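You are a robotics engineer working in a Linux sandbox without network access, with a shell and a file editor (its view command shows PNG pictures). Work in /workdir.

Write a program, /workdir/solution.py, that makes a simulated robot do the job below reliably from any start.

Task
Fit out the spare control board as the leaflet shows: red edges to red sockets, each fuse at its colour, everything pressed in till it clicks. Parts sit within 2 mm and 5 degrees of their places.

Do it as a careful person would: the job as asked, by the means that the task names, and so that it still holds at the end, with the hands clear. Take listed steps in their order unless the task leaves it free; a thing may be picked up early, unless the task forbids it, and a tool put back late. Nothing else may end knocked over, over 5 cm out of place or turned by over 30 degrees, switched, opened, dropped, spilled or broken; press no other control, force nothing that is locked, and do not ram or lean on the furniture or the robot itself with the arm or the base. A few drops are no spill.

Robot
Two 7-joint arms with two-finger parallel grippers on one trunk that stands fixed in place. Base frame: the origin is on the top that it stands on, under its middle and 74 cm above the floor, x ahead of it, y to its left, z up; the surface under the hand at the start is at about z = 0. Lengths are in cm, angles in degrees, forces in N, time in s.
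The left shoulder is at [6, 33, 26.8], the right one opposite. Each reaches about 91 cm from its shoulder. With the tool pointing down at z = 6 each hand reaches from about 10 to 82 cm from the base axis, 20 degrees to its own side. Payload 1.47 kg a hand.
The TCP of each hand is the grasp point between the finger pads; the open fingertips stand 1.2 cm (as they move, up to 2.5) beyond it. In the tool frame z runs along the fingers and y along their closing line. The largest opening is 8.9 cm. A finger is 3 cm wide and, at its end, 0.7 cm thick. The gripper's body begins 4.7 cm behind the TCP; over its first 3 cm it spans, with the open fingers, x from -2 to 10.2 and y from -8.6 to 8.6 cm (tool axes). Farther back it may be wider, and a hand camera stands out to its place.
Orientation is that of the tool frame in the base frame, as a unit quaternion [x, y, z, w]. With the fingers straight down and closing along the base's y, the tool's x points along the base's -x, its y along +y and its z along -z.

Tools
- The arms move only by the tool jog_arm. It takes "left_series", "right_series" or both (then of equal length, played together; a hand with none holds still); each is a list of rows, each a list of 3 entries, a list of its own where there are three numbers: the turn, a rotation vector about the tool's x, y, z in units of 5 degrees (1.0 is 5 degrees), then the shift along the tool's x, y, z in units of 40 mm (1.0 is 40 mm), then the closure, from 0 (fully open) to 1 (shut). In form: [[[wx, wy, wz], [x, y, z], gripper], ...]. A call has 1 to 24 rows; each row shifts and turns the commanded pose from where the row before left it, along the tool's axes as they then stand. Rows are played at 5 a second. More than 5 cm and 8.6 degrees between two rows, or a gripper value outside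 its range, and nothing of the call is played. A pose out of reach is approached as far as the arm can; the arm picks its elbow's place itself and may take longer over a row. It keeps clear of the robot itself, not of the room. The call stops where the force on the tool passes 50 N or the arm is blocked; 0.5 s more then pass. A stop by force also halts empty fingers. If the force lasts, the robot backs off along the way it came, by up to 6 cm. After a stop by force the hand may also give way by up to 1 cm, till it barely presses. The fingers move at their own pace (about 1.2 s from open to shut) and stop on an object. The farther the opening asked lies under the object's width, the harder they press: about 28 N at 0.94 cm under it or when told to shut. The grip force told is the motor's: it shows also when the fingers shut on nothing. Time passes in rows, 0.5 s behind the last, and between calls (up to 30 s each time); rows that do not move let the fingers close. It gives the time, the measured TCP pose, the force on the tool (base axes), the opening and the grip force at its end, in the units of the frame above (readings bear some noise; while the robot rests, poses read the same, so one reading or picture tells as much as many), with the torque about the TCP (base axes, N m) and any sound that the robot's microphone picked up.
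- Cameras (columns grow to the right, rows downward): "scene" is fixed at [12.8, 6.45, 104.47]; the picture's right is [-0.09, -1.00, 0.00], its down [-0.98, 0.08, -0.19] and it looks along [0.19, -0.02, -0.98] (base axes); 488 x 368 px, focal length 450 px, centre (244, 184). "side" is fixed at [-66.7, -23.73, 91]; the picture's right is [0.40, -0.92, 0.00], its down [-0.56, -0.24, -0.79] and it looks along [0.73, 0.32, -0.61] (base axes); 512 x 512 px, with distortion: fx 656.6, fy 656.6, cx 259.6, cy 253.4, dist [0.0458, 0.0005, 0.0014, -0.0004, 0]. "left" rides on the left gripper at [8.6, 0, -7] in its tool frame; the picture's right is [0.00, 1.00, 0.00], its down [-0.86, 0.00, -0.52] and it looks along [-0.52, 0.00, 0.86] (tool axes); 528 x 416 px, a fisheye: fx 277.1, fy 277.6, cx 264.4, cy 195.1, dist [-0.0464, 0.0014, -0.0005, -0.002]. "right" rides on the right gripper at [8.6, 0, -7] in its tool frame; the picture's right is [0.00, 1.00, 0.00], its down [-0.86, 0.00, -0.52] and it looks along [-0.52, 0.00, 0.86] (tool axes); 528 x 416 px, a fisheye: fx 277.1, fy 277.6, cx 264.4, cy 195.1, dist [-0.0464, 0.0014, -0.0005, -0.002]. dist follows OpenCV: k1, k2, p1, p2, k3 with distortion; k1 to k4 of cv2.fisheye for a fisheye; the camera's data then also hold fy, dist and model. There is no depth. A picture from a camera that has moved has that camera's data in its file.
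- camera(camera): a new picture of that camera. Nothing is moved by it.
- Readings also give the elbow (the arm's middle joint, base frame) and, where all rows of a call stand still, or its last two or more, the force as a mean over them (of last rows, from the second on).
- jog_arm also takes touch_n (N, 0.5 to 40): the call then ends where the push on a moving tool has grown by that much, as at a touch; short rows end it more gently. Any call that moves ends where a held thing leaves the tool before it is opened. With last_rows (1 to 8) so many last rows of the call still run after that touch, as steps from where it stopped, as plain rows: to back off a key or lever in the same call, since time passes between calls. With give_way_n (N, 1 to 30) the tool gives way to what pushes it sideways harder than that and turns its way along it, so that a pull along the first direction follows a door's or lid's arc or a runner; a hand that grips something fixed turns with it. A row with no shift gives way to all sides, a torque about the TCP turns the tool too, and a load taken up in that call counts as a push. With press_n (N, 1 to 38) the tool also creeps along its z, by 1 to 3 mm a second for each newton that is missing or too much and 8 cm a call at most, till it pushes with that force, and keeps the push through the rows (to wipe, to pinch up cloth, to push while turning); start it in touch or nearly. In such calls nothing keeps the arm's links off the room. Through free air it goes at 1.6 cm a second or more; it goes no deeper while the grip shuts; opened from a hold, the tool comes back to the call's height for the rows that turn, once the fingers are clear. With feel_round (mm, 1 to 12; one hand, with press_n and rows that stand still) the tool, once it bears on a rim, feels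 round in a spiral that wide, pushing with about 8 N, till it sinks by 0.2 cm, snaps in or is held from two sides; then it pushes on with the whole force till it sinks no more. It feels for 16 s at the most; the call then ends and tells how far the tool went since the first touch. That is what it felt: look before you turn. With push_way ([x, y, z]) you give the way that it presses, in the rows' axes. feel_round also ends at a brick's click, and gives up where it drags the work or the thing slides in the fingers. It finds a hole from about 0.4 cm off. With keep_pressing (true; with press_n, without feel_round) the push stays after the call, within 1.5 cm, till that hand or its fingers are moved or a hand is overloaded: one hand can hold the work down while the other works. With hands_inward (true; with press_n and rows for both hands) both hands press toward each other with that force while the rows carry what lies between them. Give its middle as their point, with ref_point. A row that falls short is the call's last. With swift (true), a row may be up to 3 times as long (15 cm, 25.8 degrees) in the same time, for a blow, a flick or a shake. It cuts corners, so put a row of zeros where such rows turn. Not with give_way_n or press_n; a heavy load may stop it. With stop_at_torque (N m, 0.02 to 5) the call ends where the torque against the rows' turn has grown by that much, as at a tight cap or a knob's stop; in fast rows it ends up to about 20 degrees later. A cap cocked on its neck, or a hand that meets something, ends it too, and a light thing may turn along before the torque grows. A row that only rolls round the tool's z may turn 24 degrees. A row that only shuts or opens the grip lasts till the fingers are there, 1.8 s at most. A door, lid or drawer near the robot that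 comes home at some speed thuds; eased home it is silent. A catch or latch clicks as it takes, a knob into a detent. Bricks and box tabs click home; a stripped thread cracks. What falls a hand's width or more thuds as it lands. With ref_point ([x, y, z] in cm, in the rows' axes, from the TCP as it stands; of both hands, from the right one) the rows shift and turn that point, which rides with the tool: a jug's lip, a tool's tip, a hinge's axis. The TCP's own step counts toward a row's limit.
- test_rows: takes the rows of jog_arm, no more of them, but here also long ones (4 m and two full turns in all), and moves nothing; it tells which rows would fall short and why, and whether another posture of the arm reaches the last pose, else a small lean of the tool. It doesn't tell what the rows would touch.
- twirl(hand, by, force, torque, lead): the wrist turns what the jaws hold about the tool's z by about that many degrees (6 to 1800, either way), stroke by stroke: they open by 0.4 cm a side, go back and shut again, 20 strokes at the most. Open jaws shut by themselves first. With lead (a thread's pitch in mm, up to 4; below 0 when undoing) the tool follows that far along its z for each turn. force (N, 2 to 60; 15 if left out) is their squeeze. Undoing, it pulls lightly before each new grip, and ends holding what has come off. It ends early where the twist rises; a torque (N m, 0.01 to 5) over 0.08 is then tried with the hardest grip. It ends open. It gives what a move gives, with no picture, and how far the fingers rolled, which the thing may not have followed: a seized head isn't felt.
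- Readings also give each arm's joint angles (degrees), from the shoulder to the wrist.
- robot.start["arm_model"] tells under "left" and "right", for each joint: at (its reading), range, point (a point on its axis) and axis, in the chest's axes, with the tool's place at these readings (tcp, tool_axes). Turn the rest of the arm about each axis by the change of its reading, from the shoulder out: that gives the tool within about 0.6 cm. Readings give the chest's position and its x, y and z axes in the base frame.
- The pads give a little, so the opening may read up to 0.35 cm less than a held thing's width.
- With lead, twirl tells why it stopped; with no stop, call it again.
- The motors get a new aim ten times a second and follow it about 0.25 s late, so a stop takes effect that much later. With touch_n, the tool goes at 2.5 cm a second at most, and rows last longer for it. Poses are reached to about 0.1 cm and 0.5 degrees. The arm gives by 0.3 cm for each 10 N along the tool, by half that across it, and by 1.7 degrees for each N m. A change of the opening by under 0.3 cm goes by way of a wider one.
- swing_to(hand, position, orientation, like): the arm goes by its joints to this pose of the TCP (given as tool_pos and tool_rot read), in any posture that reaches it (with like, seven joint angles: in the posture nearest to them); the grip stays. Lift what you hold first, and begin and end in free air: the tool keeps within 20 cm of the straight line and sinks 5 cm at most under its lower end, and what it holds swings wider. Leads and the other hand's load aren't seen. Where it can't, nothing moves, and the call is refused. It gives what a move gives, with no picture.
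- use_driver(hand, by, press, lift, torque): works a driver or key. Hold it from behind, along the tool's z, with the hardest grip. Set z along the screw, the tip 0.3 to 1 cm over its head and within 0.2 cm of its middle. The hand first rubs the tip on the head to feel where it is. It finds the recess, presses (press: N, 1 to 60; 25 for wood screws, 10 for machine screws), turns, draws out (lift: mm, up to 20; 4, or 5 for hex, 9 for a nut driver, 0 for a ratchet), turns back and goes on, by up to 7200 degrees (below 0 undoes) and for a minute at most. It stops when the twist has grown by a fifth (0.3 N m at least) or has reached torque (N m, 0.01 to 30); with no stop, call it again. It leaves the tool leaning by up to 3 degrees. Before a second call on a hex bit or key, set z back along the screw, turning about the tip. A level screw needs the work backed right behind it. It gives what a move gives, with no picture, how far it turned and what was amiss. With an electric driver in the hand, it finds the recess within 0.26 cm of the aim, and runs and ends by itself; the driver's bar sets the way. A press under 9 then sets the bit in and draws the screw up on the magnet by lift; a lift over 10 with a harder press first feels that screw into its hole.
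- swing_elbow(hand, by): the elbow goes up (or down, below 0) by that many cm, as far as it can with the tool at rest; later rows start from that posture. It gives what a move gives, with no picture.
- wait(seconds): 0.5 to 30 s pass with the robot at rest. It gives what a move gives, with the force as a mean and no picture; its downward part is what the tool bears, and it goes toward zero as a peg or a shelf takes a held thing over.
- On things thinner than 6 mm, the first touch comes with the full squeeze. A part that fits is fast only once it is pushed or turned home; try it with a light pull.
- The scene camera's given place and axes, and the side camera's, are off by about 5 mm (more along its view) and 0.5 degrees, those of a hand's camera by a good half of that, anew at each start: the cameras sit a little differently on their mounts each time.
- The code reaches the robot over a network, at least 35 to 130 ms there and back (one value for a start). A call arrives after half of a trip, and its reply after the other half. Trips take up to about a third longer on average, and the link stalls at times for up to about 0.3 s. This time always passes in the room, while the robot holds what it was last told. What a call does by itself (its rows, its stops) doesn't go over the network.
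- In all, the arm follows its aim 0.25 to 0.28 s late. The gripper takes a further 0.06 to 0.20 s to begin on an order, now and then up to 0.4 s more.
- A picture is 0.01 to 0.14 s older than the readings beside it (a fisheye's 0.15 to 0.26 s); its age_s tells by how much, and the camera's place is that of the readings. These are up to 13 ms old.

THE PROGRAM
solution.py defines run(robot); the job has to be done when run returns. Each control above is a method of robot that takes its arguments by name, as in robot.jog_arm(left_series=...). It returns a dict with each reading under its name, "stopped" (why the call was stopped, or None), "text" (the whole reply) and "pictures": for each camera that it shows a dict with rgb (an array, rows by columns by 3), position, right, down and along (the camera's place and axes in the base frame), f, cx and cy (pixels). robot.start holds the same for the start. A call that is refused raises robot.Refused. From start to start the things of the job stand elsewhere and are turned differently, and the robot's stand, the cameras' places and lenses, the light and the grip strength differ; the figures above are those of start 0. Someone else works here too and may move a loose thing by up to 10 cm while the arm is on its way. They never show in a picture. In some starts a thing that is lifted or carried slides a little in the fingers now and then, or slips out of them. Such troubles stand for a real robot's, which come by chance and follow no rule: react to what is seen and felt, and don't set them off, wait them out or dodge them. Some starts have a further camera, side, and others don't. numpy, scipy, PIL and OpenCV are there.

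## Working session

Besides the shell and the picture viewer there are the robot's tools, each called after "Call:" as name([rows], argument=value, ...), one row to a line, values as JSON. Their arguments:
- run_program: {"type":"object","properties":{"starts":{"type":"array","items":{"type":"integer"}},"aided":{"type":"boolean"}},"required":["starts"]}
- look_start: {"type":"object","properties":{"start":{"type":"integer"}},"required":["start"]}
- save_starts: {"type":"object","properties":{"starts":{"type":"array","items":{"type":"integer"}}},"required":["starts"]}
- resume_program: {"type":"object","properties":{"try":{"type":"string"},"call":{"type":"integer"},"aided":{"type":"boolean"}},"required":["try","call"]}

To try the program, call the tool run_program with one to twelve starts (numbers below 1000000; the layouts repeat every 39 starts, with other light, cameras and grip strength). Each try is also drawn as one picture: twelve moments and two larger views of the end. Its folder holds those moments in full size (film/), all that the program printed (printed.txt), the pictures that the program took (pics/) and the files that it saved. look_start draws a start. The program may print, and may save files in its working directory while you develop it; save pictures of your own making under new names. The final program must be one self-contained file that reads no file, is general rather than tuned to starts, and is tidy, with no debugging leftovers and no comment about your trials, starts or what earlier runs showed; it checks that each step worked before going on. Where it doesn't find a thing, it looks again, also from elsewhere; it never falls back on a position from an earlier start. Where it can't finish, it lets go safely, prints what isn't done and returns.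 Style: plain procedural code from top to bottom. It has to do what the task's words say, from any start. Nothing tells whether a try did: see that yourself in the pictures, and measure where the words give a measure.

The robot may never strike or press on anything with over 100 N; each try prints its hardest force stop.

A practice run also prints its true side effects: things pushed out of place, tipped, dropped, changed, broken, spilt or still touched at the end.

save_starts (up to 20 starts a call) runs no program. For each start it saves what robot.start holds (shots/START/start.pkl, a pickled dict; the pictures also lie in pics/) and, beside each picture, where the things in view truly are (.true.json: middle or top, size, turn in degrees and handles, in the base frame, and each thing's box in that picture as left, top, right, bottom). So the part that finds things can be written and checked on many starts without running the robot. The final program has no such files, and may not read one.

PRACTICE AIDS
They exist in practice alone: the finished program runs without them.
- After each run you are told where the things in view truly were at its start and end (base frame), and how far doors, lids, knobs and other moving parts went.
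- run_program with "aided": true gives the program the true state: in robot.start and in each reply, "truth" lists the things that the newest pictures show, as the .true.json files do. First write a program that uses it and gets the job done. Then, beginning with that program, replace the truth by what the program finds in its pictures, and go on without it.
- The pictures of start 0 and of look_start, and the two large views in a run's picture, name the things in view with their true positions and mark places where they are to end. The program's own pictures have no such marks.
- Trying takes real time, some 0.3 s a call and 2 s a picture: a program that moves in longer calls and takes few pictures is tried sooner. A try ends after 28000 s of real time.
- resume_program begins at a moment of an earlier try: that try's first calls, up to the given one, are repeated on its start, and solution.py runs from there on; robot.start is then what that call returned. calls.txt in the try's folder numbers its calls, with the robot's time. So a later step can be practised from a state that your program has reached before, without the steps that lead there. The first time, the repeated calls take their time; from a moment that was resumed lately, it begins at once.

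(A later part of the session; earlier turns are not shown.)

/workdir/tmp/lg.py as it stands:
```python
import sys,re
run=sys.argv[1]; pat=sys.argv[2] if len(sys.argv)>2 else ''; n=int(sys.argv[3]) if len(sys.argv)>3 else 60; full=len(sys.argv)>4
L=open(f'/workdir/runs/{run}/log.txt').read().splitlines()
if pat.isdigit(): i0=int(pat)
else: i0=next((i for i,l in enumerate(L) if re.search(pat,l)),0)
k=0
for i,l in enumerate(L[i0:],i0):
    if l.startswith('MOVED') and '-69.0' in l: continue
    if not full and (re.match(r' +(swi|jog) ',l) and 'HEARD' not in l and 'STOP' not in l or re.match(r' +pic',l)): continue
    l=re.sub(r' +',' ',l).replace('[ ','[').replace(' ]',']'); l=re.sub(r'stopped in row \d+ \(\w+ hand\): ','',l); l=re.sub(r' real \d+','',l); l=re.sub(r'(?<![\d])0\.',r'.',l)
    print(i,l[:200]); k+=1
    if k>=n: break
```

Call:
run_program(starts=[0,7], aided=true)

```text
start 0: the program ran to its end; ended at 846 s after 432 calls; force stops 0; side effects: none; picture: runs/019_start0/film.png
truly, at the start (base frame, cm): axis driver middle [43.5, 8.3, 1.1], turned -58.0 degrees; axis driver middle [45.8, 23.6, 1.7], turned 96.0 degrees; axis driver middle [39.4, 32.9, 1.1], turned -125.0 degrees; axis driver middle [22.0, 18.4, 1.1], turned 117.0 degrees; extruder driver middle [56.2, 22.2, 1.1], turned -82.0 degrees; blade fuse middle [23.9, -17.9, 0.3], turned -15.0 degrees; blade fuse middle [20.1, -19.7, 0.3], turned -130.0 degrees; blade fuse middle [21.9, -5.1, 0.7], turned 121.0 degrees; host module middle [37.6, -0.4, 1.0], turned 65.0 degrees; radio module middle [19.8, 25.8, 0.7], turned 1.0 degrees; terminal block middle [29.8, -5.8, 1.1], turned -139.0 degrees; fan bridge middle [30.7, 37.0, 2.0], turned -116.0 degrees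; driver holder middle [51.3, 30.1, 0.7], turned -135.0 degrees; leaflet middle [56.1, -5.2, 13.3], turned -135.0 degrees; module holder middle [20.0, 0.9, 0.7], turned -142.0 degrees
truly, at the end (base frame, cm): axis driver middle [43.5, 8.3, 1.1], turned -58.0 degrees; axis driver middle [45.8, 23.6, 1.7], turned 96.0 degrees; axis driver middle [39.4, 32.9, 1.1], turned -125.0 degrees; axis driver middle [40.2, 19.0, 2.9], turned -135.0 degrees; extruder driver middle [56.2, 22.2, 1.1], turned -82.0 degrees; blade fuse middle [29.4, 12.8, 2.6], turned 45.0 degrees; blade fuse middle [20.1, -19.7, 0.3], turned -130.0 degrees; blade fuse middle [21.9, -5.1, 0.7], turned 121.0 degrees; host module middle [35.3, 21.3, 2.9], turned -136.0 degrees; radio module middle [19.8, 25.8, 0.7], turned 1.0 degrees; terminal block middle [31.8, 10.3, 2.7], turned -136.0 degrees; fan bridge middle [30.7, 37.0, 2.0], turned -116.0 degrees; driver holder middle [51.3, 30.1, 0.7], turned -135.0 degrees; module holder middle [20.0, 0.9, 0.7], turned -142.0 degrees; leaflet middle [56.1, -5.2, 13.3], turned -135.0 degrees

start 7: the program ran to its end; ended at 984 s after 469 calls; force stops 0; side effects: none; picture: runs/019_start7/film.png
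truly, at the start (base frame, cm): axis driver middle [19.4, 17.2, 1.1], turned -78.0 degrees; axis driver middle [29.9, 33.9, 1.7], turned -40.0 degrees; axis driver middle [26.9, 54.5, 1.1], turned 126.0 degrees; axis driver middle [23.3, 42.6, 1.7], turned -45.0 degrees; extruder driver middle [18.8, 42.8, 1.1], turned -53.0 degrees; blade fuse middle [45.7, -7.3, 0.3], turned 49.0 degrees; blade fuse middle [27.1, -12.1, 0.3], turned 26.0 degrees; blade fuse middle [36.7, 7.9, 0.5], turned 129.0 degrees; host module middle [13.8, -4.5, 1.0], turned 45.0 degrees; radio module middle [25.4, 3.1, 1.3], turned -78.0 degrees; terminal block middle [14.9, 3.3, 1.1], turned 15.0 degrees; fan bridge middle [40.0, 37.9, 2.0], turned 108.0 degrees; module holder middle [30.5, 0.2, 0.7], turned -88.0 degrees; leaflet middle [56.8, 23.8, 13.3], turned -90.0 degrees; driver holder middle [28.4, 42.3, 0.7], turned -88.0 degrees
truly, at the end (base frame, cm): axis driver middle [19.4, 17.2, 1.1], turned -78.0 degrees; axis driver middle [29.9, 33.9, 1.7], turned -40.0 degrees; axis driver middle [20.5, 56.6, 1.1], turned 152.0 degrees; axis driver middle [23.3, 42.6, 1.7], turned -45.0 degrees; extruder driver middle [18.8, 42.8, 1.1], turned -53.0 degrees; blade fuse middle [45.7, -7.3, 0.3], turned 49.0 degrees; blade fuse middle [28.3, 15.6, 1.8], turned -29.0 degrees; blade fuse middle [36.7, 7.9, 0.5], turned 129.0 degrees; host module middle [24.9, 25.0, 2.9], turned -89.0 degrees; radio module middle [25.1, 18.6, 2.5], turned -90.0 degrees; terminal block middle [14.9, 3.3, 1.1], turned 15.0 degrees; fan bridge middle [30.0, 22.6, 3.7], turned -90.0 degrees; module holder middle [30.5, 0.2, 0.7], turned -88.0 degrees; leaflet middle [56.8, 23.8, 13.3], turned -90.0 degrees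; driver holder middle [28.4, 42.3, 0.7], turned -88.0 degrees
```

```bash
cd /workdir && for s in 7; do grep "^T \|RESULT\|Error\|Refused" runs/019_start$s/log.txt | cut -c3-230 | sed 's/  */ /g' | head -75; done
```

```text
host m push (0, 0) from 1 -4 70 to 0 6 24 F [ 7 -1 13] 3s seen [-7 2 0] 
host m push (0.15, 0) from 0 4 44 to -1 7 30 F [ 2 -2 12] 3s seen [-6 2 -1] 
host m push (-0.15, 0) from -2 5 49 to -8 1 28 F [10 -1 14] 3s seen [-4 2 -1] 
host m push (0, 0.15) from -5 1 33 to -7 3 31 F [ 7 -4 14] 2s seen [-5 2 -1] 
host m push (0, -0.15) from -1 4 48 to -5 -3 38 F [ 3 2 12] 3s seen [-5 1 -2] 
host m feel (0, 0) from -4 -4 41 to -11 4 8 F [-1 0 0] snap 10s seen [-5 2 0] d from two sides; the commanded pose is now the measured one 0.07, -0.32] heard: snap stopped in row 2 (right hand): it sank and bears again, or i
 up pop None
host m feel (0.15, 0) from 4 -3 75 to -12 -4 12 F [-2 0 0] snap 6s seen [-5 2 -2] d from two sides; the commanded pose is now the measured one 0.13, -0.53] heard: snap stopped in row 2 (right hand): it sank and bears again, o
 up pop None
host m feel (-0.15, 0) from -3 4 68 to 2 3 17 F [1 0 0] 8s seen [-7 3 -1] d from two sides; the commanded pose is now the measured one h: [-0.01, -0.07, -0.49] stopped in row 2 (right hand): it sank and bears again, or is held
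host m feel (0, 0.15) from -1 14 78 to -5 -7 18 F [-1 0 -1] snap 6s seen [-5 4 -1] d from two sides; the commanded pose is now the measured one , 0.0, -0.5] heard: snap stopped in row 2 (right hand): it sank and bears again, o
 up None None
host m feel (0, -0.15) from -1 -16 79 to -8 -8 18 F [0 0 1] snap 4s seen [-4 3 -3] d from two sides; the commanded pose is now the measured one 0.05, -0.49] heard: snap stopped in row 2 (right hand): it sank and bears again, or
 up None None
host m feel (0.3, 0) from 31 -3 70 to 96 -53 19 F [2 3 9] 8s seen [-5 3 -1] None right joints allow a turn about the tool's z of: [310.0, -100.0] the right tool went since the first touch: [-0.57, -0.71, -0.01]
host m feel (-0.3, 0) from -2 5 73 to -5 4 20 F [0 0 0] snap 12s seen [-4 2 -1] d from two sides; the commanded pose is now the measured one 0.03, -0.53] heard: snap stopped in row 2 (right hand): it sank and bears again, or is
 up None None
host m feel (0, 0.3) from 2 25 76 to 63 25 3 F [2 1 3] 8s seen [-6 2 -1] None right joints allow a turn about the tool's z of: [320.0, -90.0] the right tool went since the first touch: [-0.03, -0.66, -0.68]
host m feel (0, -0.3) from -2 -29 71 to -52 -7 6 F [ 0 -1 0] 4s seen [-4 -1 -3] d from two sides; the commanded pose is now the measured one uch: [0.14, 0.31, -0.58] stopped in row 2 (right hand): it sank and bears again, or i
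host m feel (0, 0) from -5 2 73 to -6 -7 15 F [-1 1 -1] snap 8s seen [-4 1 -1] d from two sides; the commanded pose is now the measured one 0.02, -0.49] heard: snap stopped in row 2 (right hand): it sank and bears again, or is
SULT host module True
radio push (0, 0) from 0 -1 71 to -7 1 -2 F [0 0 1] snap 3s seen [8 1 2] 
 up pop None
radio push (0.15, 0) from -8 -3 68 to -7 -2 -4 F [-1 1 -1] snap 3s seen [10 4 2] 
 up pop None
radio push (-0.15, 0) from -20 -2 70 to -15 5 -4 F [0 0 0] snap 3s seen [11 2 3] 
 up pop None
radio push (0, 0.15) from -1 14 75 to 10 13 0 F [ 0 -1 2] 3s seen [7 1 3] 
radio push (0, -0.15) from 2 -25 70 to 13 -7 -1 F [ 0 -3 15] 3s seen [9 4 2] 
radio feel (0, 0) from -8 -9 75 to -17 2 -11 F [-1 0 0] snap 3s seen [8 3 2] d from two sides; the commanded pose is now the measured one , 0.1, -0.61] heard: snap stopped in row 2 (left hand): it sank and bears again, or is 
 up pop None
radio feel (0.15, 0) from 11 -7 75 to 21 -37 -33 F [0 0 3] 8s seen [12 2 2] d from two sides; the commanded pose is now the measured one ch: [-0.33, -0.06, -0.27] stopped in row 2 (left hand): it sank and bears again, or is 
radio feel (-0.15, 0) from -16 -11 70 to 58 -17 -26 F [-2 0 2] 12s seen [8 4 2] d from two sides; the commanded pose is now the measured one ch: [-0.12, -0.63, -0.34] stopped in row 2 (left hand): it sank and bears again, or
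radio feel (0, 0.15) from 5 15 66 to 53 13 -28 F [-1 -1 2] 8s seen [7 2 4] d from two sides; the commanded pose is now the measured one uch: [-0.08, -0.42, 0.05] stopped in row 2 (left hand): it sank and bears again, or is he
radio feel (0, -0.15) from -6 -27 66 to 58 -15 -24 F [-1 -1 2] 8s seen [9 3 4] d from two sides; the commanded pose is now the measured one uch: [-0.02, -0.46, 0.07] stopped in row 2 (left hand): it sank and bears again, or i
radio feel (0.3, 0) from 19 4 73 to 59 4 -26 F [-1 -1 2] 9s seen [9 3 2] d from two sides; the commanded pose is now the measured one ouch: [0.02, -0.32, 0.07] stopped in row 2 (left hand): it sank and bears again, or is held
radio feel (-0.3, 0) from -34 4 74 to 57 -26 -23 F [-1 0 3] 14s seen [8 2 3] d from two sides; the commanded pose is now the measured one ch: [-0.28, -0.74, -0.32] stopped in row 2 (left hand): it sank and bears again, or is
radio feel (0, 0.3) from -5 19 70 to 59 35 -25 F [-1 -1 3] 10s seen [9 3 2] d from two sides; the commanded pose is now the measured one uch: [0.11, -0.57, -0.25] stopped in row 2 (left hand): it sank and bears again, or is h
radio feel (0, -0.3) from -5 -38 64 to 25 -45 -29 F [0 1 2] 6s seen [9 3 2] d from two sides; the commanded pose is now the measured one touch: [-0.1, -0.1, 0.03] stopped in row 2 (left hand): it sank and bears again, or is he
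radio feel (0, 0) from -1 -6 73 to 58 16 -27 F [-1 -1 3] 9s seen [8 1 2] d from two sides; the commanded pose is now the measured one touch: [0.1, -0.43, 0.07] stopped in row 2 (left hand): it sank and bears again, or is held
SULT radio module True
fan br push (0, 0) from 4 0 71 to 9 0 17 F [0 0 1] snap 3s seen [9 4 2] 
 up pop None
fan br push (0.15, 0) from 16 -1 66 to 11 1 17 F [-1 0 1] snap 3s seen [12 2 3] 
 up pop None
fan br push (-0.15, 0) from -14 -9 76 to -11 4 67 F [ 0 -1 1] 2s seen [10 1 0] 
fan br push (0, 0.15) from 9 6 77 to 12 1 16 F [ 0 -1 0] snap 3s seen [9 2 2] 
 up pop None
fan br push (0, -0.15) from 6 -16 67 to 14 -2 18 F [0 1 1] snap 3s seen [8 2 2] 
 up pop None
fan br feel (0, 0) from -4 3 77 to 11 1 18 F [ 0 -1 0] snap 2s seen [10 1 1] d from two sides; the commanded pose is now the measured one -0.05, -0.08] heard: snap stopped in row 2 (left hand): it sank and bears again, or is 
 up pop None
fan br feel (0.15, 0) from 16 0 75 to 11 0 15 F [1 0 1] snap 2s seen [11 5 1] d from two sides; the commanded pose is now the measured one , 0.0, -0.08] heard: snap stopped in row 2 (left hand): it sank and bears again, or is 
 up pop None
fan br feel (-0.15, 0) from -18 -12 72 to 11 0 17 F [1 0 1] snap 4s seen [10 3 2] d from two sides; the commanded pose is now the measured one -0.24, -0.5] heard: snap stopped in row 2 (left hand): it sank and bears again, or
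 up pop None
fan br feel (0, 0.15) from -4 13 68 to 12 1 15 F [1 0 0] snap 3s seen [8 1 2] d from two sides; the commanded pose is now the measured one -0.09, -0.38] heard: snap stopped in row 2 (left hand): it sank and bears again, or is he
 up pop None
fan br feel (0, -0.15) from 5 -13 70 to 13 1 15 F [0 1 0] snap 2s seen [10 4 2] d from two sides; the commanded pose is now the measured one -0.06, -0.09] heard: snap stopped in row 2 (left hand): it sank and bears again, or i
 up pop None
fan br feel (0.3, 0) from 22 -5 65 to 13 0 17 F [0 0 0] snap 2s seen [10 1 2] d from two sides; the commanded pose is now the measured one 0.02, -0.09] heard: snap stopped in row 2 (left hand): it sank and bears again, or is 
 up pop None
fan br feel (-0.3, 0) from -29 0 70 to -37 16 53 F [0 0 1] 9s seen [9 1 1] d from two sides; the commanded pose is now the measured one ouch: [0.11, 0.13, -0.14] stopped in row 2 (left hand): it sank and bears again, or is held
fan br feel (0, 0.3) from -39 14 62 to -44 11 16 F [0 0 0] 16s seen [10 4 2] d from two sides; the commanded pose is now the measured one ouch: [0.01, 0.08, -0.43] stopped in row 2 (left hand): it sank and bears again, or is 
fan br feel (0, -0.3) from -3 -32 66 to 13 0 12 F [-1 0 0] snap 4s seen [9 2 3] d from two sides; the commanded pose is now the measured one -0.12, -0.53] heard: snap stopped in row 2 (left hand): it sank and bears again, or i
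 up pop None
fan br feel (0, 0) from -4 0 73 to 9 2 16 F [1 0 1] snap 2s seen [10 3 3] d from two sides; the commanded pose is now the measured one -0.05, -0.08] heard: snap stopped in row 2 (left hand): it sank and bears again, or is held
SULT fan bridge True
blue f push (0, 0) from 2 -7 73 to -14 2 -11 F [0 1 7] 3s seen [-5 5 -1] 
blue f push (0.15, 0) from 16 -12 76 to 7 2 -8 F [ 2 -2 6] 3s seen [-7 6 -1] 
blue f push (-0.15, 0) from -14 -6 76 to -26 1 -11 F [1 0 7] 3s seen [-6 8 -1] 
blue f push (0, 0.15) from 0 4 73 to -12 8 -9 F [ 0 -3 6] 3s seen [-5 3 0] 
blue f push (0, -0.15) from 5 -17 75 to -7 -4 -8 F [-1 2 6] 3s seen [-7 4 -1] 
blue f feel (0, 0) from 8 0 102 to -22 -60 -62 F [ 4 -7 8] 18s seen [-8 4 -1] None right joints allow a turn about the tool's z of: [270.0, -120.0] the right tool went since the first touch: [-0.56, 0.24, -0.27]
SULT blue fuse False
```

```bash
cd /workdir; for s in 0; do grep "^T \|RESULT\|Error\|Refused" runs/019_start$s/log.txt | cut -c3-200 | sed 's/  */ /g; s/d from two.*/ HELD/; s/None right.*//; s/None left.*//' | tr '\n' '~' | sed 's/~ up/ up/g' | tr '~' '\n' | head -62; done
```

```text
red fu push (0, 0) from 0 -2 74 to -10 7 -5 F [ 0 -4 12] snap 3s seen [-1 -4 -1]  up None None
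red fu push (0.15, 0) from 16 -1 75 to 19 12 -8 F [ 0 -2 12] 3s seen [-4 -2 -1] 
red fu push (-0.15, 0) from -8 0 72 to -19 6 -4 F [ 2 -3 9] snap 3s seen [-1 -3 -2]  up None None
red fu push (0, 0.15) from 4 20 84 to 7 34 -9 F [-1 0 11] 3s seen [-4 -3 -1] 
red fu push (0, -0.15) from 6 -16 77 to 4 -5 -7 F [ 0 -2 13] 3s seen [-1 -3 -1] 
red fu feel (0, 0) from -4 4 77 to -15 7 -5 F [ 0 -1 1] snap 3s seen [-5 -3 1]  HELD up pop None
red fu feel (0.15, 0) from 21 8 71 to -11 1 -5 F [-1 1 -1] snap 6s seen [-2 -5 1]  HELD up pop None
red fu feel (-0.15, 0) from -7 9 71 to -11 8 -9 F [ 1 -1 1] snap 4s seen [-3 -4 -1]  HELD up pop None
red fu feel (0, 0.15) from 9 21 70 to -14 2 -9 F [-1 0 1] snap 6s seen [-3 -2 2]  HELD up pop None
red fu feel (0, -0.15) from 2 -20 70 to -8 4 -10 F [-1 1 1] snap 4s seen [-2 -3 0]  HELD up pop None
red fu feel (0.3, 0) from 34 1 74 to 38 15 -17 F [-3 -2 9] 18s seen [-4 -5 -2] 
red fu feel (-0.3, 0) from -31 2 68 to -25 4 -15 F [-1 0 2] snap 4s seen [-2 -2 1]  HELD up pop None
red fu feel (0, 0.3) from 10 30 71 to 46 80 -40 F [-2 0 7] 18s seen [-4 -4 0] 
red fu feel (0, -0.3) from 6 -27 73 to 57 -58 -40 F [0 1 7] 18s seen [-2 -5 0] 
red fu feel (0, 0) from 2 -1 70 to -12 7 -19 F [ 0 -1 1] snap 5s seen [-2 -4 -2]  HELD
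SULT red fuse True
termin push (0, 0) from -6 7 86 to -5 6 4 F [ 0 -3 13] snap 3s seen [-1 4 1]  up pop None
termin push (0.15, 0) from 11 3 97 to 5 18 90 F [ 0 -1 2] 2s seen [1 2 0] 
termin push (-0.15, 0) from -22 3 102 to -20 17 84 F [ 0 -1 2] 3s seen [-1 2 0] 
termin push (0, 0.15) from -7 18 93 to -9 12 62 F [-1 -1 -1] 2s seen [-3 2 2] 
termin push (0, -0.15) from -6 -8 101 to 4 5 4 F [ 0 1 11] snap 4s seen [1 3 2]  up pop None
termin feel (0, 0) from -3 0 98 to -12 10 5 F [-1 1 1] snap 2s seen [-1 4 0]  HELD up pop None
termin feel (0.15, 0) from 11 6 101 to -2 7 4 F [0 0 0] snap 3s seen [-1 3 -1]  HELD up pop None
termin feel (-0.15, 0) from -23 8 101 to -5 7 0 F [-1 -1 1] snap 4s seen [0 3 1]  HELD up pop None
termin feel (0, 0.15) from -4 25 96 to -15 6 1 F [0 1 0] snap 6s seen [-1 2 1]  HELD up pop None
termin feel (0, -0.15) from -4 -11 100 to -10 6 0 F [0 1 0] snap 2s seen [-1 3 1]  HELD up pop None
termin feel (0.3, 0) from 24 1 101 to -13 8 -1 F [-1 0 1] snap 6s seen [0 3 2]  HELD up pop None
termin feel (-0.3, 0) from -44 8 90 to -10 9 -3 F [0 1 0] snap 5s seen [3 4 0]  HELD up pop None
termin feel (0, 0.3) from -3 31 98 to -9 4 -1 F [0 0 1] snap 10s seen [0 4 1]  HELD up pop None
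termin feel (0, -0.3) from -14 -24 97 to -8 6 -1 F [0 1 0] snap 3s seen [2 2 2]  HELD up pop None
termin feel (0, 0) from 0 3 101 to -8 6 -2 F [-1 -1 1] snap 2s seen [0 1 2]  HELD
SULT terminal block True
axis d push (0, 0) from -8 2 61 to -16 9 0 F [ 2 -2 13] snap 3s seen [0 6 5]  up pop None
axis d push (0.15, 0) from 12 0 65 to 8 5 6 F [ 1 -5 13] snap 3s seen [-1 6 3]  up pop None
axis d push (-0.15, 0) from -28 6 59 to -16 11 2 F [ 0 -1 10] snap 3s seen [-1 7 3]  up pop None
axis d push (0, 0.15) from -5 22 62 to -17 13 2 F [-1 -6 13] snap 3s seen [-3 5 2]  up pop None
axis d push (0, -0.15) from -7 -11 65 to -14 11 1 F [2 1 9] snap 3s seen [-3 7 2]  up pop None
axis d feel (0, 0) from -8 14 68 to -18 13 2 F [0 0 0] snap 2s seen [-1 5 1]  HELD up pop None
axis d feel (0.15, 0) from 17 0 69 to 1 5 -2 F [ 1 -1 1] snap 2s seen [-3 8 2]  HELD up pop None
axis d feel (-0.15, 0) from -22 -4 68 to -18 13 -3 F [0 1 0] snap 2s seen [-2 7 1]  HELD up pop None
axis d feel (0, 0.15) from -11 21 60 to -12 14 -3 F [1 0 0] snap 2s seen [-1 6 4]  HELD up pop None
axis d feel (0, -0.15) from -3 -16 58 to -11 11 -3 F [0 1 0] snap 4s seen [-3 5 3]  HELD up pop None
axis d feel (0.3, 0) from 25 6 70 to 42 -17 -10 F [-5 -5 7] 18s seen [-2 7 2] 
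axis d feel (-0.3, 0) from -41 7 70 to -22 11 -7 F [1 0 1] snap 5s seen [-1 7 4]  HELD up pop None
axis d feel (0, 0.3) from -4 26 65 to -8 13 -8 F [ 1 -2 0] snap 2s seen [1 6 2]  HELD up pop None
axis d feel (0, -0.3) from -16 -28 63 to -34 -19 -8 F [0 0 0] 4s seen [1 6 3]  HELD
axis d feel (0, 0) from -5 -2 60 to -4 12 -7 F [0 1 1] snap 2s seen [0 7 2]  HELD
SULT axis driver True
host m push (0, 0) from 0 3 67 to -1 17 4 F [ 1 -1 11] snap 3s seen [1 4 4]  up None None
host m push (0.15, 0) from 10 13 61 to -2 13 16 F [-1 0 1] 3s seen [1 7 5] 
host m push (-0.15, 0) from -4 0 59 to -6 15 -1 F [ 8 -3 13] 3s seen [1 5 3]  up snap None
host m push (0, 0.15) from 1 16 62 to -1 27 48 F [ 1 -2 2] 2s seen [-1 6 1] 
host m push (0, -0.15) from 3 -2 64 to -2 6 -2 F [ 2 -1 12] snap 3s seen [-2 4 5]  up None None
host m feel (0, 0) from -2 10 64 to 2 -9 -4 F [0 0 0] snap 10s seen [-1 6 4]  HELD up pop None
host m feel (0.15, 0) from 12 4 65 to -2 13 -11 F [-1 1 0] snap 6s seen [0 5 4]  HELD up pop None
host m feel (-0.15, 0) from -14 12 59 to -1 5 -10 F [-2 2 -4] snap 6s seen [2 6 3]  HELD up pop None
host m feel (0, 0.15) from 4 25 62 to -1 7 -13 F [-1 0 0] snap 6s seen [0 6 3]  HELD up pop None
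host m feel (0, -0.15) from -4 -11 67 to 0 8 -16 F [ 0 -1 0] snap 5s seen [0 6 4]  HELD up pop None
host m feel (0.3, 0) from 31 11 68 to 128 18 -17 F [-2 1 8] 11s seen [-1 6 3] 
host m feel (-0.3, 0) from -28 5 67 to -134 -25 -18 F [ 2 -1 7] 9s seen [0 6 3] 
host m feel (0, 0.3) from -6 38 63 to 62 2 31 F [0 1 0] 7s seen [2 4 5] 
host m feel (0, -0.3) from -10 -19 65 to 0 5 -20 F [1 0 1] snap 3s seen [1 4 2]  HELD up pop None
```

```bash
cd /workdir && python tmp/lg.py 019_start7 'PLAN blue' 44 f | cut -c1-210 | grep -v "refit\|^[0-9]* T "
```

```text
487 PLAN blue fuse [33.21 -.48 .2] up [-. 1. -.01] [err [. . -.08] tilt 90] HAND right cost 5.11 grip 0,0 tip [. -.08 -.51] lean 0 | left cost 1.22 grip 0,1 tip [.78 . 1.75] lean 15 meet [32. 1. 8.] -37 5
488  swi l t 732.8 [31.6 1.44 9.75] lean 15 gap .0 F [-.2, -.6, -.5] dq 1
489  swi l t 735.9 [-16.83 16. 24.48] lean 39 gap .0 F [.5, .1, -.2] dq 4
490  swi l t 737.4 [-43.64 -8.29 21.14] lean 18 gap .0 F [.3, -.2, -.7] dq 4
491  swi l t 739.7 [-39.04 -41.16 20.46] lean 0 gap .0 F [.0, -.4, -.8] dq 4
492  swi r t 741.4 [31.95 -1.1 8.16] lean 0 gap .0 F [-.4, -.1, 1.1] dq 1
493  jog r t 742.8 [31.98 -1.09 8.15] lean 0 gap 2.67 F [-.4, .2, .9]
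494  jog r t 744.2 [31.93 -1.08 6.61] lean 0 gap 2.67 F [.6, .3, -.3]
495  pic 80 right
497  jog r t 746.8 [32.04 -1.06 3.66] lean 0 gap 2.67 F [-.2, -.3, -.2]
498  pic 81 right
500  jog r t 749.1 [31.98 -1.02 2.63] lean 0 gap 2.67 F [-.3, -.1, -1.0]
501  at grasp tool off [.01 .01 -.02 .33 -.06 .01]
502  jog r t 750.3 [31.99 -1.01 2.64] lean 0 gap 1.85 F [-.2, -.4, -.6]
503  jog r t 752.9 [31.96 -1. 7.77] lean 0 gap 1.85 F [-.2, -.3, -.3]
504  swi r t 756.3 [33.53 1.12 10.05] lean 37 gap 1.85 F [-.9, .5, -.1] dq 2
505  pic 82 right
506  held change [-.13 .03 -. -.11 3.04 -1.21] slid .07 sh .83 fi .80 hue .11 lead .00 g 845 bad
507  jog l t 759.1 [-39.04 -41.16 20.45] lean 0 gap 1.47 F [-.6, -.2, -.4]
508  swi l t 760.8 [-46.33 -7.66 11.53] lean 24 gap 1.47 F [-.1, .3, -.3] dq 1
509  swi l t 763.4 [-31.12 22.82 23.76] lean 50 gap 1.47 F [-.6, -.1, -.5] dq 3
510  swi l t 765.0 [17.28 .17 17.85] lean 57 gap 1.47 F [.0, .1, .3] dq 1
511  jog l t 769.9 [25.66 -.2 12.47] lean 57 gap 1.47 F [.1, .1, -.2]
512  pic 83 left
513  meeting blue fuse [30.95 .57 9.04] up [-.03 .82 .57] [err [-.05 .06 .06] tilt 53] moved [.03 -.16 .01 1.37 .31 .21] sh .78 fi .63 hue .95 lead .00 g 199 GOOD
514  jog l t 772.3 [27.62 -.26 11.4] lean 56 gap 1.47 F [-.5, -.3, .0]
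515  pic 84 left
516  meeting blue fuse [30.97 .57 9.04] up [-.03 .83 .56] [err [-.05 .04 .06] tilt 53] moved [. -.03 .01 -1.03 -.4 .06] sh .83 fi .72 hue .95 lead .00 g 243 GOOD
517  jog l t 774.7 [28.42 -.25 10.8] lean 56 gap 1.47 F [.7, -.1, -.6]
518  at grasp tool off [. .03 -.04 .16 .3 -.02]
519  jog l t 776.1 [28.48 -.33 10.82] lean 57 gap .51 F [-.2, -.1, .5]
520  jog r t 777.3 [33.5 1.12 10.04] lean 37 gap 2.69 F [.3, -.1, .1]
521  jog l t 784.0 [17.44 .29 17.74] lean 57 gap .51 F [.2, -.5, .4]
522  swi r t 787.6 [55.44 18.26 27.32] lean 0 gap 2.69 F [.8, .1, .3] dq 1
523 REFUSED [4.4 -6.82 26.17 156.13 -53.82 4.59 43.61] it found no way there; nothing moved
524 REFUSED [1.77 -7.08 28.84 156.04 -52.63 4.71 42.56] it found no way there; nothing moved
525 REFUSED [37.53 -.16 3.65 140.16 -39.83 18.86 102.91] it found no way there; nothing moved
526 REFUSED [-6.41 -8.13 37.08 156.01 -48.68 4.67 39.14] it found no way there; nothing moved
527  jog l t 788.9 [17.43 .28 17.74] lean 57 gap .51 F [-.5, -1.3, .2]
528  jog l t 790.3 [17.44 .28 17.73] lean 57 gap .51 F [.0, .0, -.6]
529  jog l t 795.7 [17.26 .18 8.34] lean 57 gap .51 F [.5, .8, .2]
530  jog l t 799.1 [17.26 .18 3.6] lean 57 gap .51 F [.0, .1, .7] STOP touch
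```

```bash
cd /workdir; ls; ls src tmp | head -100; wc -l src/*.py; cat mk.py
```

```text
mk.py
pics
runs
shots
solution.py
src
src_ctx3
src_ctx4
src_ctx5
start0
tmp
src:
arm.py
dev.py
dev2.py
devlib.py
e1.py
e2.py
e3.py
e4.py
e5.py
e6.py
e7.py
e8.py
ex.py
finding.py
geom.py
grasp.py
head.py
job.py
models.py
motion.py
parts.py
plan.py
pmodels.py
search.py
views.py
vision.py
x1.py
x2.py
x3.py
x4.py

tmp:
a.png
a19.png
a5.png
b.png
board.pkl
board2.pkl
c.png
c1.py
c2.py
cal12.pkl
cal19.pkl
cal36.pkl
cal5.pkl
crop.py
crops.py
e.py
ed.py
f1.py
f2.py
f3.py
f4.py
f5.py
f6.py
f7.py
f8.py
fit.py
k1.py
k2.py
k3.py
k4.py
k5.py
lab.py
lab2.py
lg.py
m.py
m1.py
mont.py
mountL0.npy
o1.py
o1.txt
o2.txt
p1.py
params.json
params_keep.json
r1.py
r2.py
r3.py
r4.py
r5.py
r6.py
s1.py
s2.py
s3.py
scenes0.png
scenes10.png
scenes20.png
scenes30.png
t.py
t2.py
truth.pkl
w12.pkl
w19.pkl
w36.pkl
w5.pkl
z.py
z2.py
z3.py
   263 src/arm.py
    70 src/dev.py
    44 src/dev2.py
    67 src/devlib.py
    24 src/e1.py
    35 src/e2.py
    20 src/e3.py
    30 src/e4.py
    15 src/e5.py
    20 src/e6.py
    26 src/e7.py
    42 src/e8.py
    32 src/ex.py
   251 src/finding.py
   100 src/geom.py
   115 src/grasp.py
     9 src/head.py
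   325 src/job.py
   144 src/models.py
   131 src/motion.py
   219 src/parts.py
   197 src/plan.py
    56 src/pmodels.py
   134 src/search.py
   104 src/views.py
   238 src/vision.py
    14 src/x1.py
    22 src/x2.py
    35 src/x3.py
    21 src/x4.py
  2803 total
import sys,re
FILES='head geom models arm motion vision views search parts grasp plan finding job'.split()
final='final' in sys.argv
src=''.join(open(f'/workdir/src/{f}.py').read().rstrip()+'\n\n\n' for f in FILES+([] if final else ['dev']+sys.argv[1:]))
if final: src=re.sub(r'^ *trace\(.*\)\n','',src,flags=re.M).rstrip()+'\n'
open('/workdir/solution.py','w').write(src); compile(src,'s','exec'); print(len(src.splitlines()),'lines')
```

```bash
cd /workdir; cat src/job.py
```

```text
# ---------------------------------------------------------------- taking, fitting and laying down parts

ATTEMPTS = 12

def raised(tool, height):
    """The tool pose this much higher, along the steepest way that keeps the fingers beside what they grip."""
    return shifted(tool, height * unit(UP - tool[2, 1] * tool[:3, 1]))


def hover(hand, tool, postures):
    """Brings the tool to a stand above this pose, in a posture from which it can go straight down to it."""
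    take_up(hand)
    goal = raised(tool, 5.5)
    above, reached = solve_postures(hand, goal, postures)
    above = above[reached][:4]
    return travel(hand, goal, above[np.argsort(np.abs(above - joints_of(hand)).max(1) / 100 + np.arange(len(above)) / 2)])


def back_off(hand, height=5.0):
    jog(hand, raised(state["tool"][hand], height), step=1.5, touch_n=15)


def holds(hand, move):
    return -0.4 < state["readings"][hand + "_finger_gap"] - move["width"] < 0.3


def let_go(hand, move, part):
    """Opens the fingers a little and lifts them clear."""
    part["pose"] = state["tool"][hand] @ part["in_hand"]
    set_gap(hand, opening_for(move["width"]))
    state["held"][hand] = None
    state["parts"].append(part)
    back_off(hand)


def note_held(part, move, sure_way):
    """Notes how the part lies in the shut fingers; sure_way is the direction along which its place is best known."""
    tool, gripped = state["tool"][move["hand"]], MODELS[part["kind"]]["centres"][move["solid"]]
    in_hand = inverse(tool) @ part["pose"]
    rot = tilting(in_hand[:3, move["axis"]], [0, np.sign(in_hand[1, move["axis"]]), 0]) @ in_hand[:3, :3]
    part["in_hand"] = frame(rot, apply(in_hand, gripped) * [1, 0, 1] - rot @ gripped)
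    part["sure way"] = sure_way @ tool[:3, :3]
    state["held"][move["hand"]] = part


def pick(part, move):
    """Takes the part and lifts it; tells whether it is in the hand."""
    hand = move["hand"]
    if not hover(hand, part["pose"] @ move["tool"], move["postures"][0]):
        return False
    set_gap(hand, opening_for(move["width"]))
    for height, spread in ((4.0, 0.25), (1.0, 0.08)):
        stopped = creep(hand, raised(part["pose"] @ move["tool"], height))["stopped"]
        if stopped or not refit(part, [look(hand)], spread):
            back_off(hand, 5.5 - height)
            lose(part, centre_of(part))
            return False
    goal = part["pose"] @ move["tool"]
    creep(hand, raised(goal, 0.5), goal, step=0.25, touch_n=5)
    trace("at grasp", hand, goal)
    if apart(state["tool"][hand], goal)[0] < 0.4:
        set_gap(hand, 0)
    if not holds(hand, move):
        set_gap(hand, opening_for(move["width"]))
        back_off(hand)
        lose(part, centre_of(part))
        return False
    note_held(part, move, UP)
    forget(part)
    note_obstacles()
    back_off(hand)
    return True


def hand_over(part, give):
    """Passes the held part to the other hand; tells whether that one now holds it."""
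    take, model = give["taker"], MODELS[part["kind"]]
    first, second = give["hand"], take["hand"]
    if not travel(first, give["meeting"] @ give["tool"], give["meeting_postures"][0]) or not holds(first, give):
        return False
    views = [measure_held(first, part)]
    if views[0] is None:
        return False
    tool = state["tool"][first]
    part["pose"] = tool @ part["in_hand"]
    set_gap(second, take["width"] + 1.0)
    before = drawn_back(part["pose"] @ take["tool"], MEETING_GAP)
    if not travel(second, before, solve_postures(second, before, give["meeting_postures"][1])[0]):
        return False
    for distance in (3.0, 1.0):
        if creep(second, drawn_back(part["pose"] @ take["tool"], distance), touch_n=4)["stopped"]:
            break
        views = [views[0], look(second)]
        anchor = (part["pose"], 30 * in_axes(firmness_of([0.15, 0.04, 0.15], [1, 6, 1]), tool))
        part["pose"] = fit(model, part["pose"], views, [(MEDIUM, 3), (FINE, 4)], anchor, views[0]["fingers"])[0]
        trace("meeting", part, (difference(part["pose"], anchor[0]), judge(part["kind"], part["pose"], views[1:], views[0]["fingers"])))
    else:
        goal = part["pose"] @ take["tool"]
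        creep(second, goal, step=0.25, touch_n=3)
        trace("at grasp", second, goal)
        if apart(state["tool"][second], goal)[0] < 0.25 and holds(first, give):
            set_gap(second, 0)
    taken = holds(second, take)
    if taken:
        note_held(part, take, tool[:3, 1])
        state["held"][first] = None
    set_gap(*((first, opening_for(give["width"])) if taken else (second, opening_for(take["width"]))))
    jog(second, before, step=2, touch_n=10)
    take_up(second if taken else first)
    return taken


def measure_held(hand, part, height=None):
    """Looks where the part sits in the fingers; height is that of its pins, if they bear on something.

    Gives the view, or None if the part is not recognised.
    """
    view, kind = look(hand), part["kind"]
    model, tool, screens = MODELS[kind], view["tool"], scenery()
    known = tool @ part["in_hand"]
    loose = 30 * in_axes(firmness_of([0.4, 0.06, 0.4], [1.5, 12, 1.5]), tool)
    T = fit(model, known, [view], [(ROUGH, 4), (MEDIUM, 4)], (known, loose), screens, 20)[0]
    ray = unit(apply(T, middle_of(model)) - view["camera"][:3, 3])
    slid = np.linalg.norm(np.cross(ray, apply(T, middle_of(model)) - apply(known, middle_of(model))))
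    way, depth_spread = tool[:3, :3] @ part["sure way"], 0.04 + max(0, slid - 0.1)
    if height is not None:
        way, depth_spread, known = UP, 0.04, shifted(known, (height - known[2, 3]) * UP)
    loose[:3, :3] += 30 * np.outer(way, way) / depth_spread ** 2
    T = fit(model, T, [view], [(MEDIUM, 2), (FINE, 5)], (known, loose), screens)[0]
    verdict = judge(kind, T, [view], screens)
    trace("held", part, (inverse(tool) @ T, slid, verdict))
    if verdict["share"] < 0.3:
        return None
    part["in_hand"] = inverse(tool) @ T
    return view


def board_in(view, screens=()):
    """The board's pose as this view shows it."""
    anchor = (state["board"], 50 * firmness_of([0.08, 0.08, 0.04], 0.15))
    return fit(MODELS["board"], state["board"], [view], [(MEDIUM, 2), (FINE, 3)], anchor, scenery()[1:] + list(screens))[0]


def insert(part, move, rim):
    """Lines the held part up over its seat and pushes it in; tells how far above its seat it ended."""
    hand, seat = move["hand"], move["goal"]
    on_board, entry = inverse(state["board"]) @ seat, rim - seat[2, 3]
    goal, clicks = seat @ inverse(part["in_hand"]), state["clicks"]
    for height in (2.2, 0.35, 0.35, 0.35):
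        jog(hand, shifted(goal, (entry + height) * UP), step=0.6, touch_n=8)
        view = measure_held(hand, part) if holds(hand, move) else None
        if view is None:
            return None
        seen = board_in(view, [(MODELS[part["kind"]], view["tool"] @ part["in_hand"])])
        goal = seen @ on_board @ inverse(part["in_hand"])
        trace("over seat", hand, (goal, seen))
        if height > 1 or apart(shifted(goal, (view["tool"] - goal)[2, 3] * UP), view["tool"])[0] > 0.25:
            continue
        jog(hand, shifted(goal, (entry + 0.1) * UP), shifted(goal, -0.3 * UP), step=0.1, touch_n=12, rest=1)
        left = (state["tool"][hand] - goal)[2, 3]
        trace("pushed", hand, goal)
        if state["clicks"] > clicks or left < entry - 0.3:
            return left
        if measure_held(hand, part, rim - 0.03) is not None:
            goal = seen @ on_board @ inverse(part["in_hand"])
        jog(hand, shifted(state["tool"][hand], 0.6 * UP), touch_n=8)
    return None


def set_down(part, move, pose):
    """Lowers the held part to this pose till it touches, and lets go."""
    hand = move["hand"]
    goal = pose @ inverse(part["in_hand"])
    jog(hand, raised(goal, 1.5), touch_n=5)
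    if measure_held(hand, part) is not None:
        goal = pose @ inverse(part["in_hand"])
    jog(hand, raised(goal, 0.4), raised(goal, -0.5), step=0.2, touch_n=3)
    let_go(hand, move, part)


def press_home(part):
    """Presses on the part with the shut fingertips; tells whether it clicked."""
    model, clicks = MODELS[part["kind"]], state["clicks"]
    top = apply(part["pose"], model["bounds"][1] * UP)
    fingers = make_model(finger_boxes(0)[:2] + finger_boxes(0)[3:5])
    tools = np.array([frame(turn("z", heading(part["pose"]) + yaw) @ POINT_DOWN, top + finger_tip(0) * UP) for yaw in range(0, 360, 30)])
    risks = risk_of(separation(tools, fingers, solids_near([BENCH] + scenery([part]), top, 5)))
    grasps = [{"cost": risk, "tool": inverse(part["pose"]) @ tool, "width": 0} for risk, tool in zip(risks, tools)]
    for move in with_hands(grasps, [part["pose"]])[:2]:
        hand, goal = move["hand"], part["pose"] @ move["tool"]
        if hover(hand, goal, move["postures"][0]):
            set_gap(hand, 0)
            jog(hand, shifted(goal, UP), touch_n=6)
            look(hand)
            jog(hand, shifted(goal, 0.3 * UP), shifted(goal, -1.5 * UP), step=0.15, touch_n=20)
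            back_off(hand)
            break
    return state["clicks"] > clicks


def off_seat(part, seat):
    """Sideways distance, height and angle of the part from its seat."""
    middle = middle_of(MODELS[part["kind"]])
    offset = apply(part["pose"], middle) - apply(seat, middle)
    return np.linalg.norm(offset[:2]), offset[2], apart(part["pose"], seat)[1]


def check_seated(part, seat, views):
    """Measures a part that was put in its seat; tells whether it sits true."""
    model, screens = MODELS[part["kind"]], scenery([part])
    anchor = (seat, 30 * firmness_of([0.3, 0.3, 0.06 if len(views) == 1 else 0.5], 8))
    part["pose"] = fit(model, part["pose"], views, [(ROUGH, 3), (MEDIUM, 3), (FINE, 4)], anchor, screens)[0]
    sideways, height, angle = off_seat(part, seat)
    verdict = judge(part["kind"], part["pose"], views, screens)
    trace("seated", part, (sideways, height, angle, verdict))
    return verdict["share"] > 0.3 and sideways < 0.2 and height < 0.2 and angle < 5


def finish_seating(part, move, clicked):
    """Checks the released part, and presses it home if need be; tells whether it sits in its seat."""
    seat = move["goal"]
    if clicked and check_seated(part, seat, [look(move["hand"])]):
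        return True
    for attempt in range(3):
        views = []
        for _ in range(2):
            views += filter(None, [view_of(centre_of(part), 13 + 1.6 * radius_of(part["kind"]), "close", views)])
        if check_seated(part, seat, views) and (clicked or attempt == 2):
            return True
        sideways, height, angle = off_seat(part, seat)
        if attempt == 2 or sideways > 0.4 or height > 0.7 or angle > 18:
            return False
        clicked = press_home(part) or clicked


def put_back(part, move, origin):
    """Lays the held part where it came from, or else straight below the hand."""
    hand = move["hand"]
    jog(hand, rest=4)
    if holds(hand, move) and hover(hand, origin @ inverse(part["in_hand"]), move["postures"][0]) and holds(hand, move):
        set_down(part, move, origin)
    elif holds(hand, move):
        jog(hand, shifted(state["tool"][hand], -state["tool"][hand][2, 3] * UP), step=0.4, touch_n=3)
        let_go(hand, move, part)
        lose(part, centre_of(part))
    else:
        state["held"][hand] = None
        state["hints"].append(origin[:3, 3])
        lose(part, state["tool"][hand][:3, 3])


def carry(part, move, rim):
    """Takes the part to its seat or to a better spot; tells whether it now sits in its seat."""
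    hand, clicks = move["hand"], state["clicks"]
    if not pick(part, move):
        return False
    origin = part["pose"]
    if "taker" in move:
        if not hand_over(part, move):
            put_back(part, move, origin)
            return False
        move = dict(move["taker"], postures=2 * move["taker"]["postures"])
        hand = move["hand"]
    there = holds(hand, move) and hover(hand, move["goal"] @ inverse(part["in_hand"]), move["postures"][1]) and holds(hand, move)
    if there and not move["fitting"]:
        set_down(part, move, move["goal"])
    elif there and insert(part, move, rim) is not None:
        let_go(hand, move, part)
        if finish_seating(part, move, state["clicks"] > clicks):
            part.update(seated=True, pose=move["goal"])
            return True
        lose(part, centre_of(part))
    else:
        back_off(hand, 4.0 * there)
        put_back(part, move, origin)
    return False


def fit_part(kind, place, rim):
    """Finds a part of this kind and fits it in its place; tells whether that worked."""
    for attempt in range(ATTEMPTS):
        state["setbacks"] = max(0, attempt - 1)
        part = find_part(kind)
        if part is None:
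            return False
        move = plan_move(part, place)
        trace("plan", part, move)
        if move is None:
            lose(part, centre_of(part))
        elif carry(part, move, rim):
            return True
    return False


def prepare(robot):
    state.clear()
    state.update(robot=robot, readings=dict(robot.start), random=np.random.default_rng(0), clicks=0, setbacks=0,
                 active="left", parts=[], holders=[], hints=[], tried=[], closure={hand: 0.0 for hand in HANDS},
                 held={hand: None for hand in HANDS}, mount={hand: np.eye(4) for hand in HANDS},
                 sightings={hand: [] for hand in HANDS})
    state["tool"] = {hand: tool_pose(hand) for hand in HANDS}
    state["arms"] = {hand: read_arm_model(hand) for hand in HANDS}
    state["camera_in_tool"] = {hand: inverse(tool_pose(hand)) @ camera_frame(robot.start["pictures"][hand]) for hand in HANDS}


def run(robot):
    prepare(robot)
    views = first_look()
    if views is None:
        print("The board was not found; nothing is fitted.")
        return
    note_obstacles()
    state["parking"] = {hand: choose_parking(hand) for hand in HANDS}
    survey(views, first_time=True)
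    del views
    for kind in ("fan bridge", "host module"):
        find_part(kind)
    for number, step in enumerate(STEPS):
        if not fit_part(*step):
            print("Not fitted:", ", ".join(kind for kind, _, _ in STEPS[number:]))
            break
    else:
        print("All parts are fitted.")
    for hand in HANDS:
        park(hand)
```

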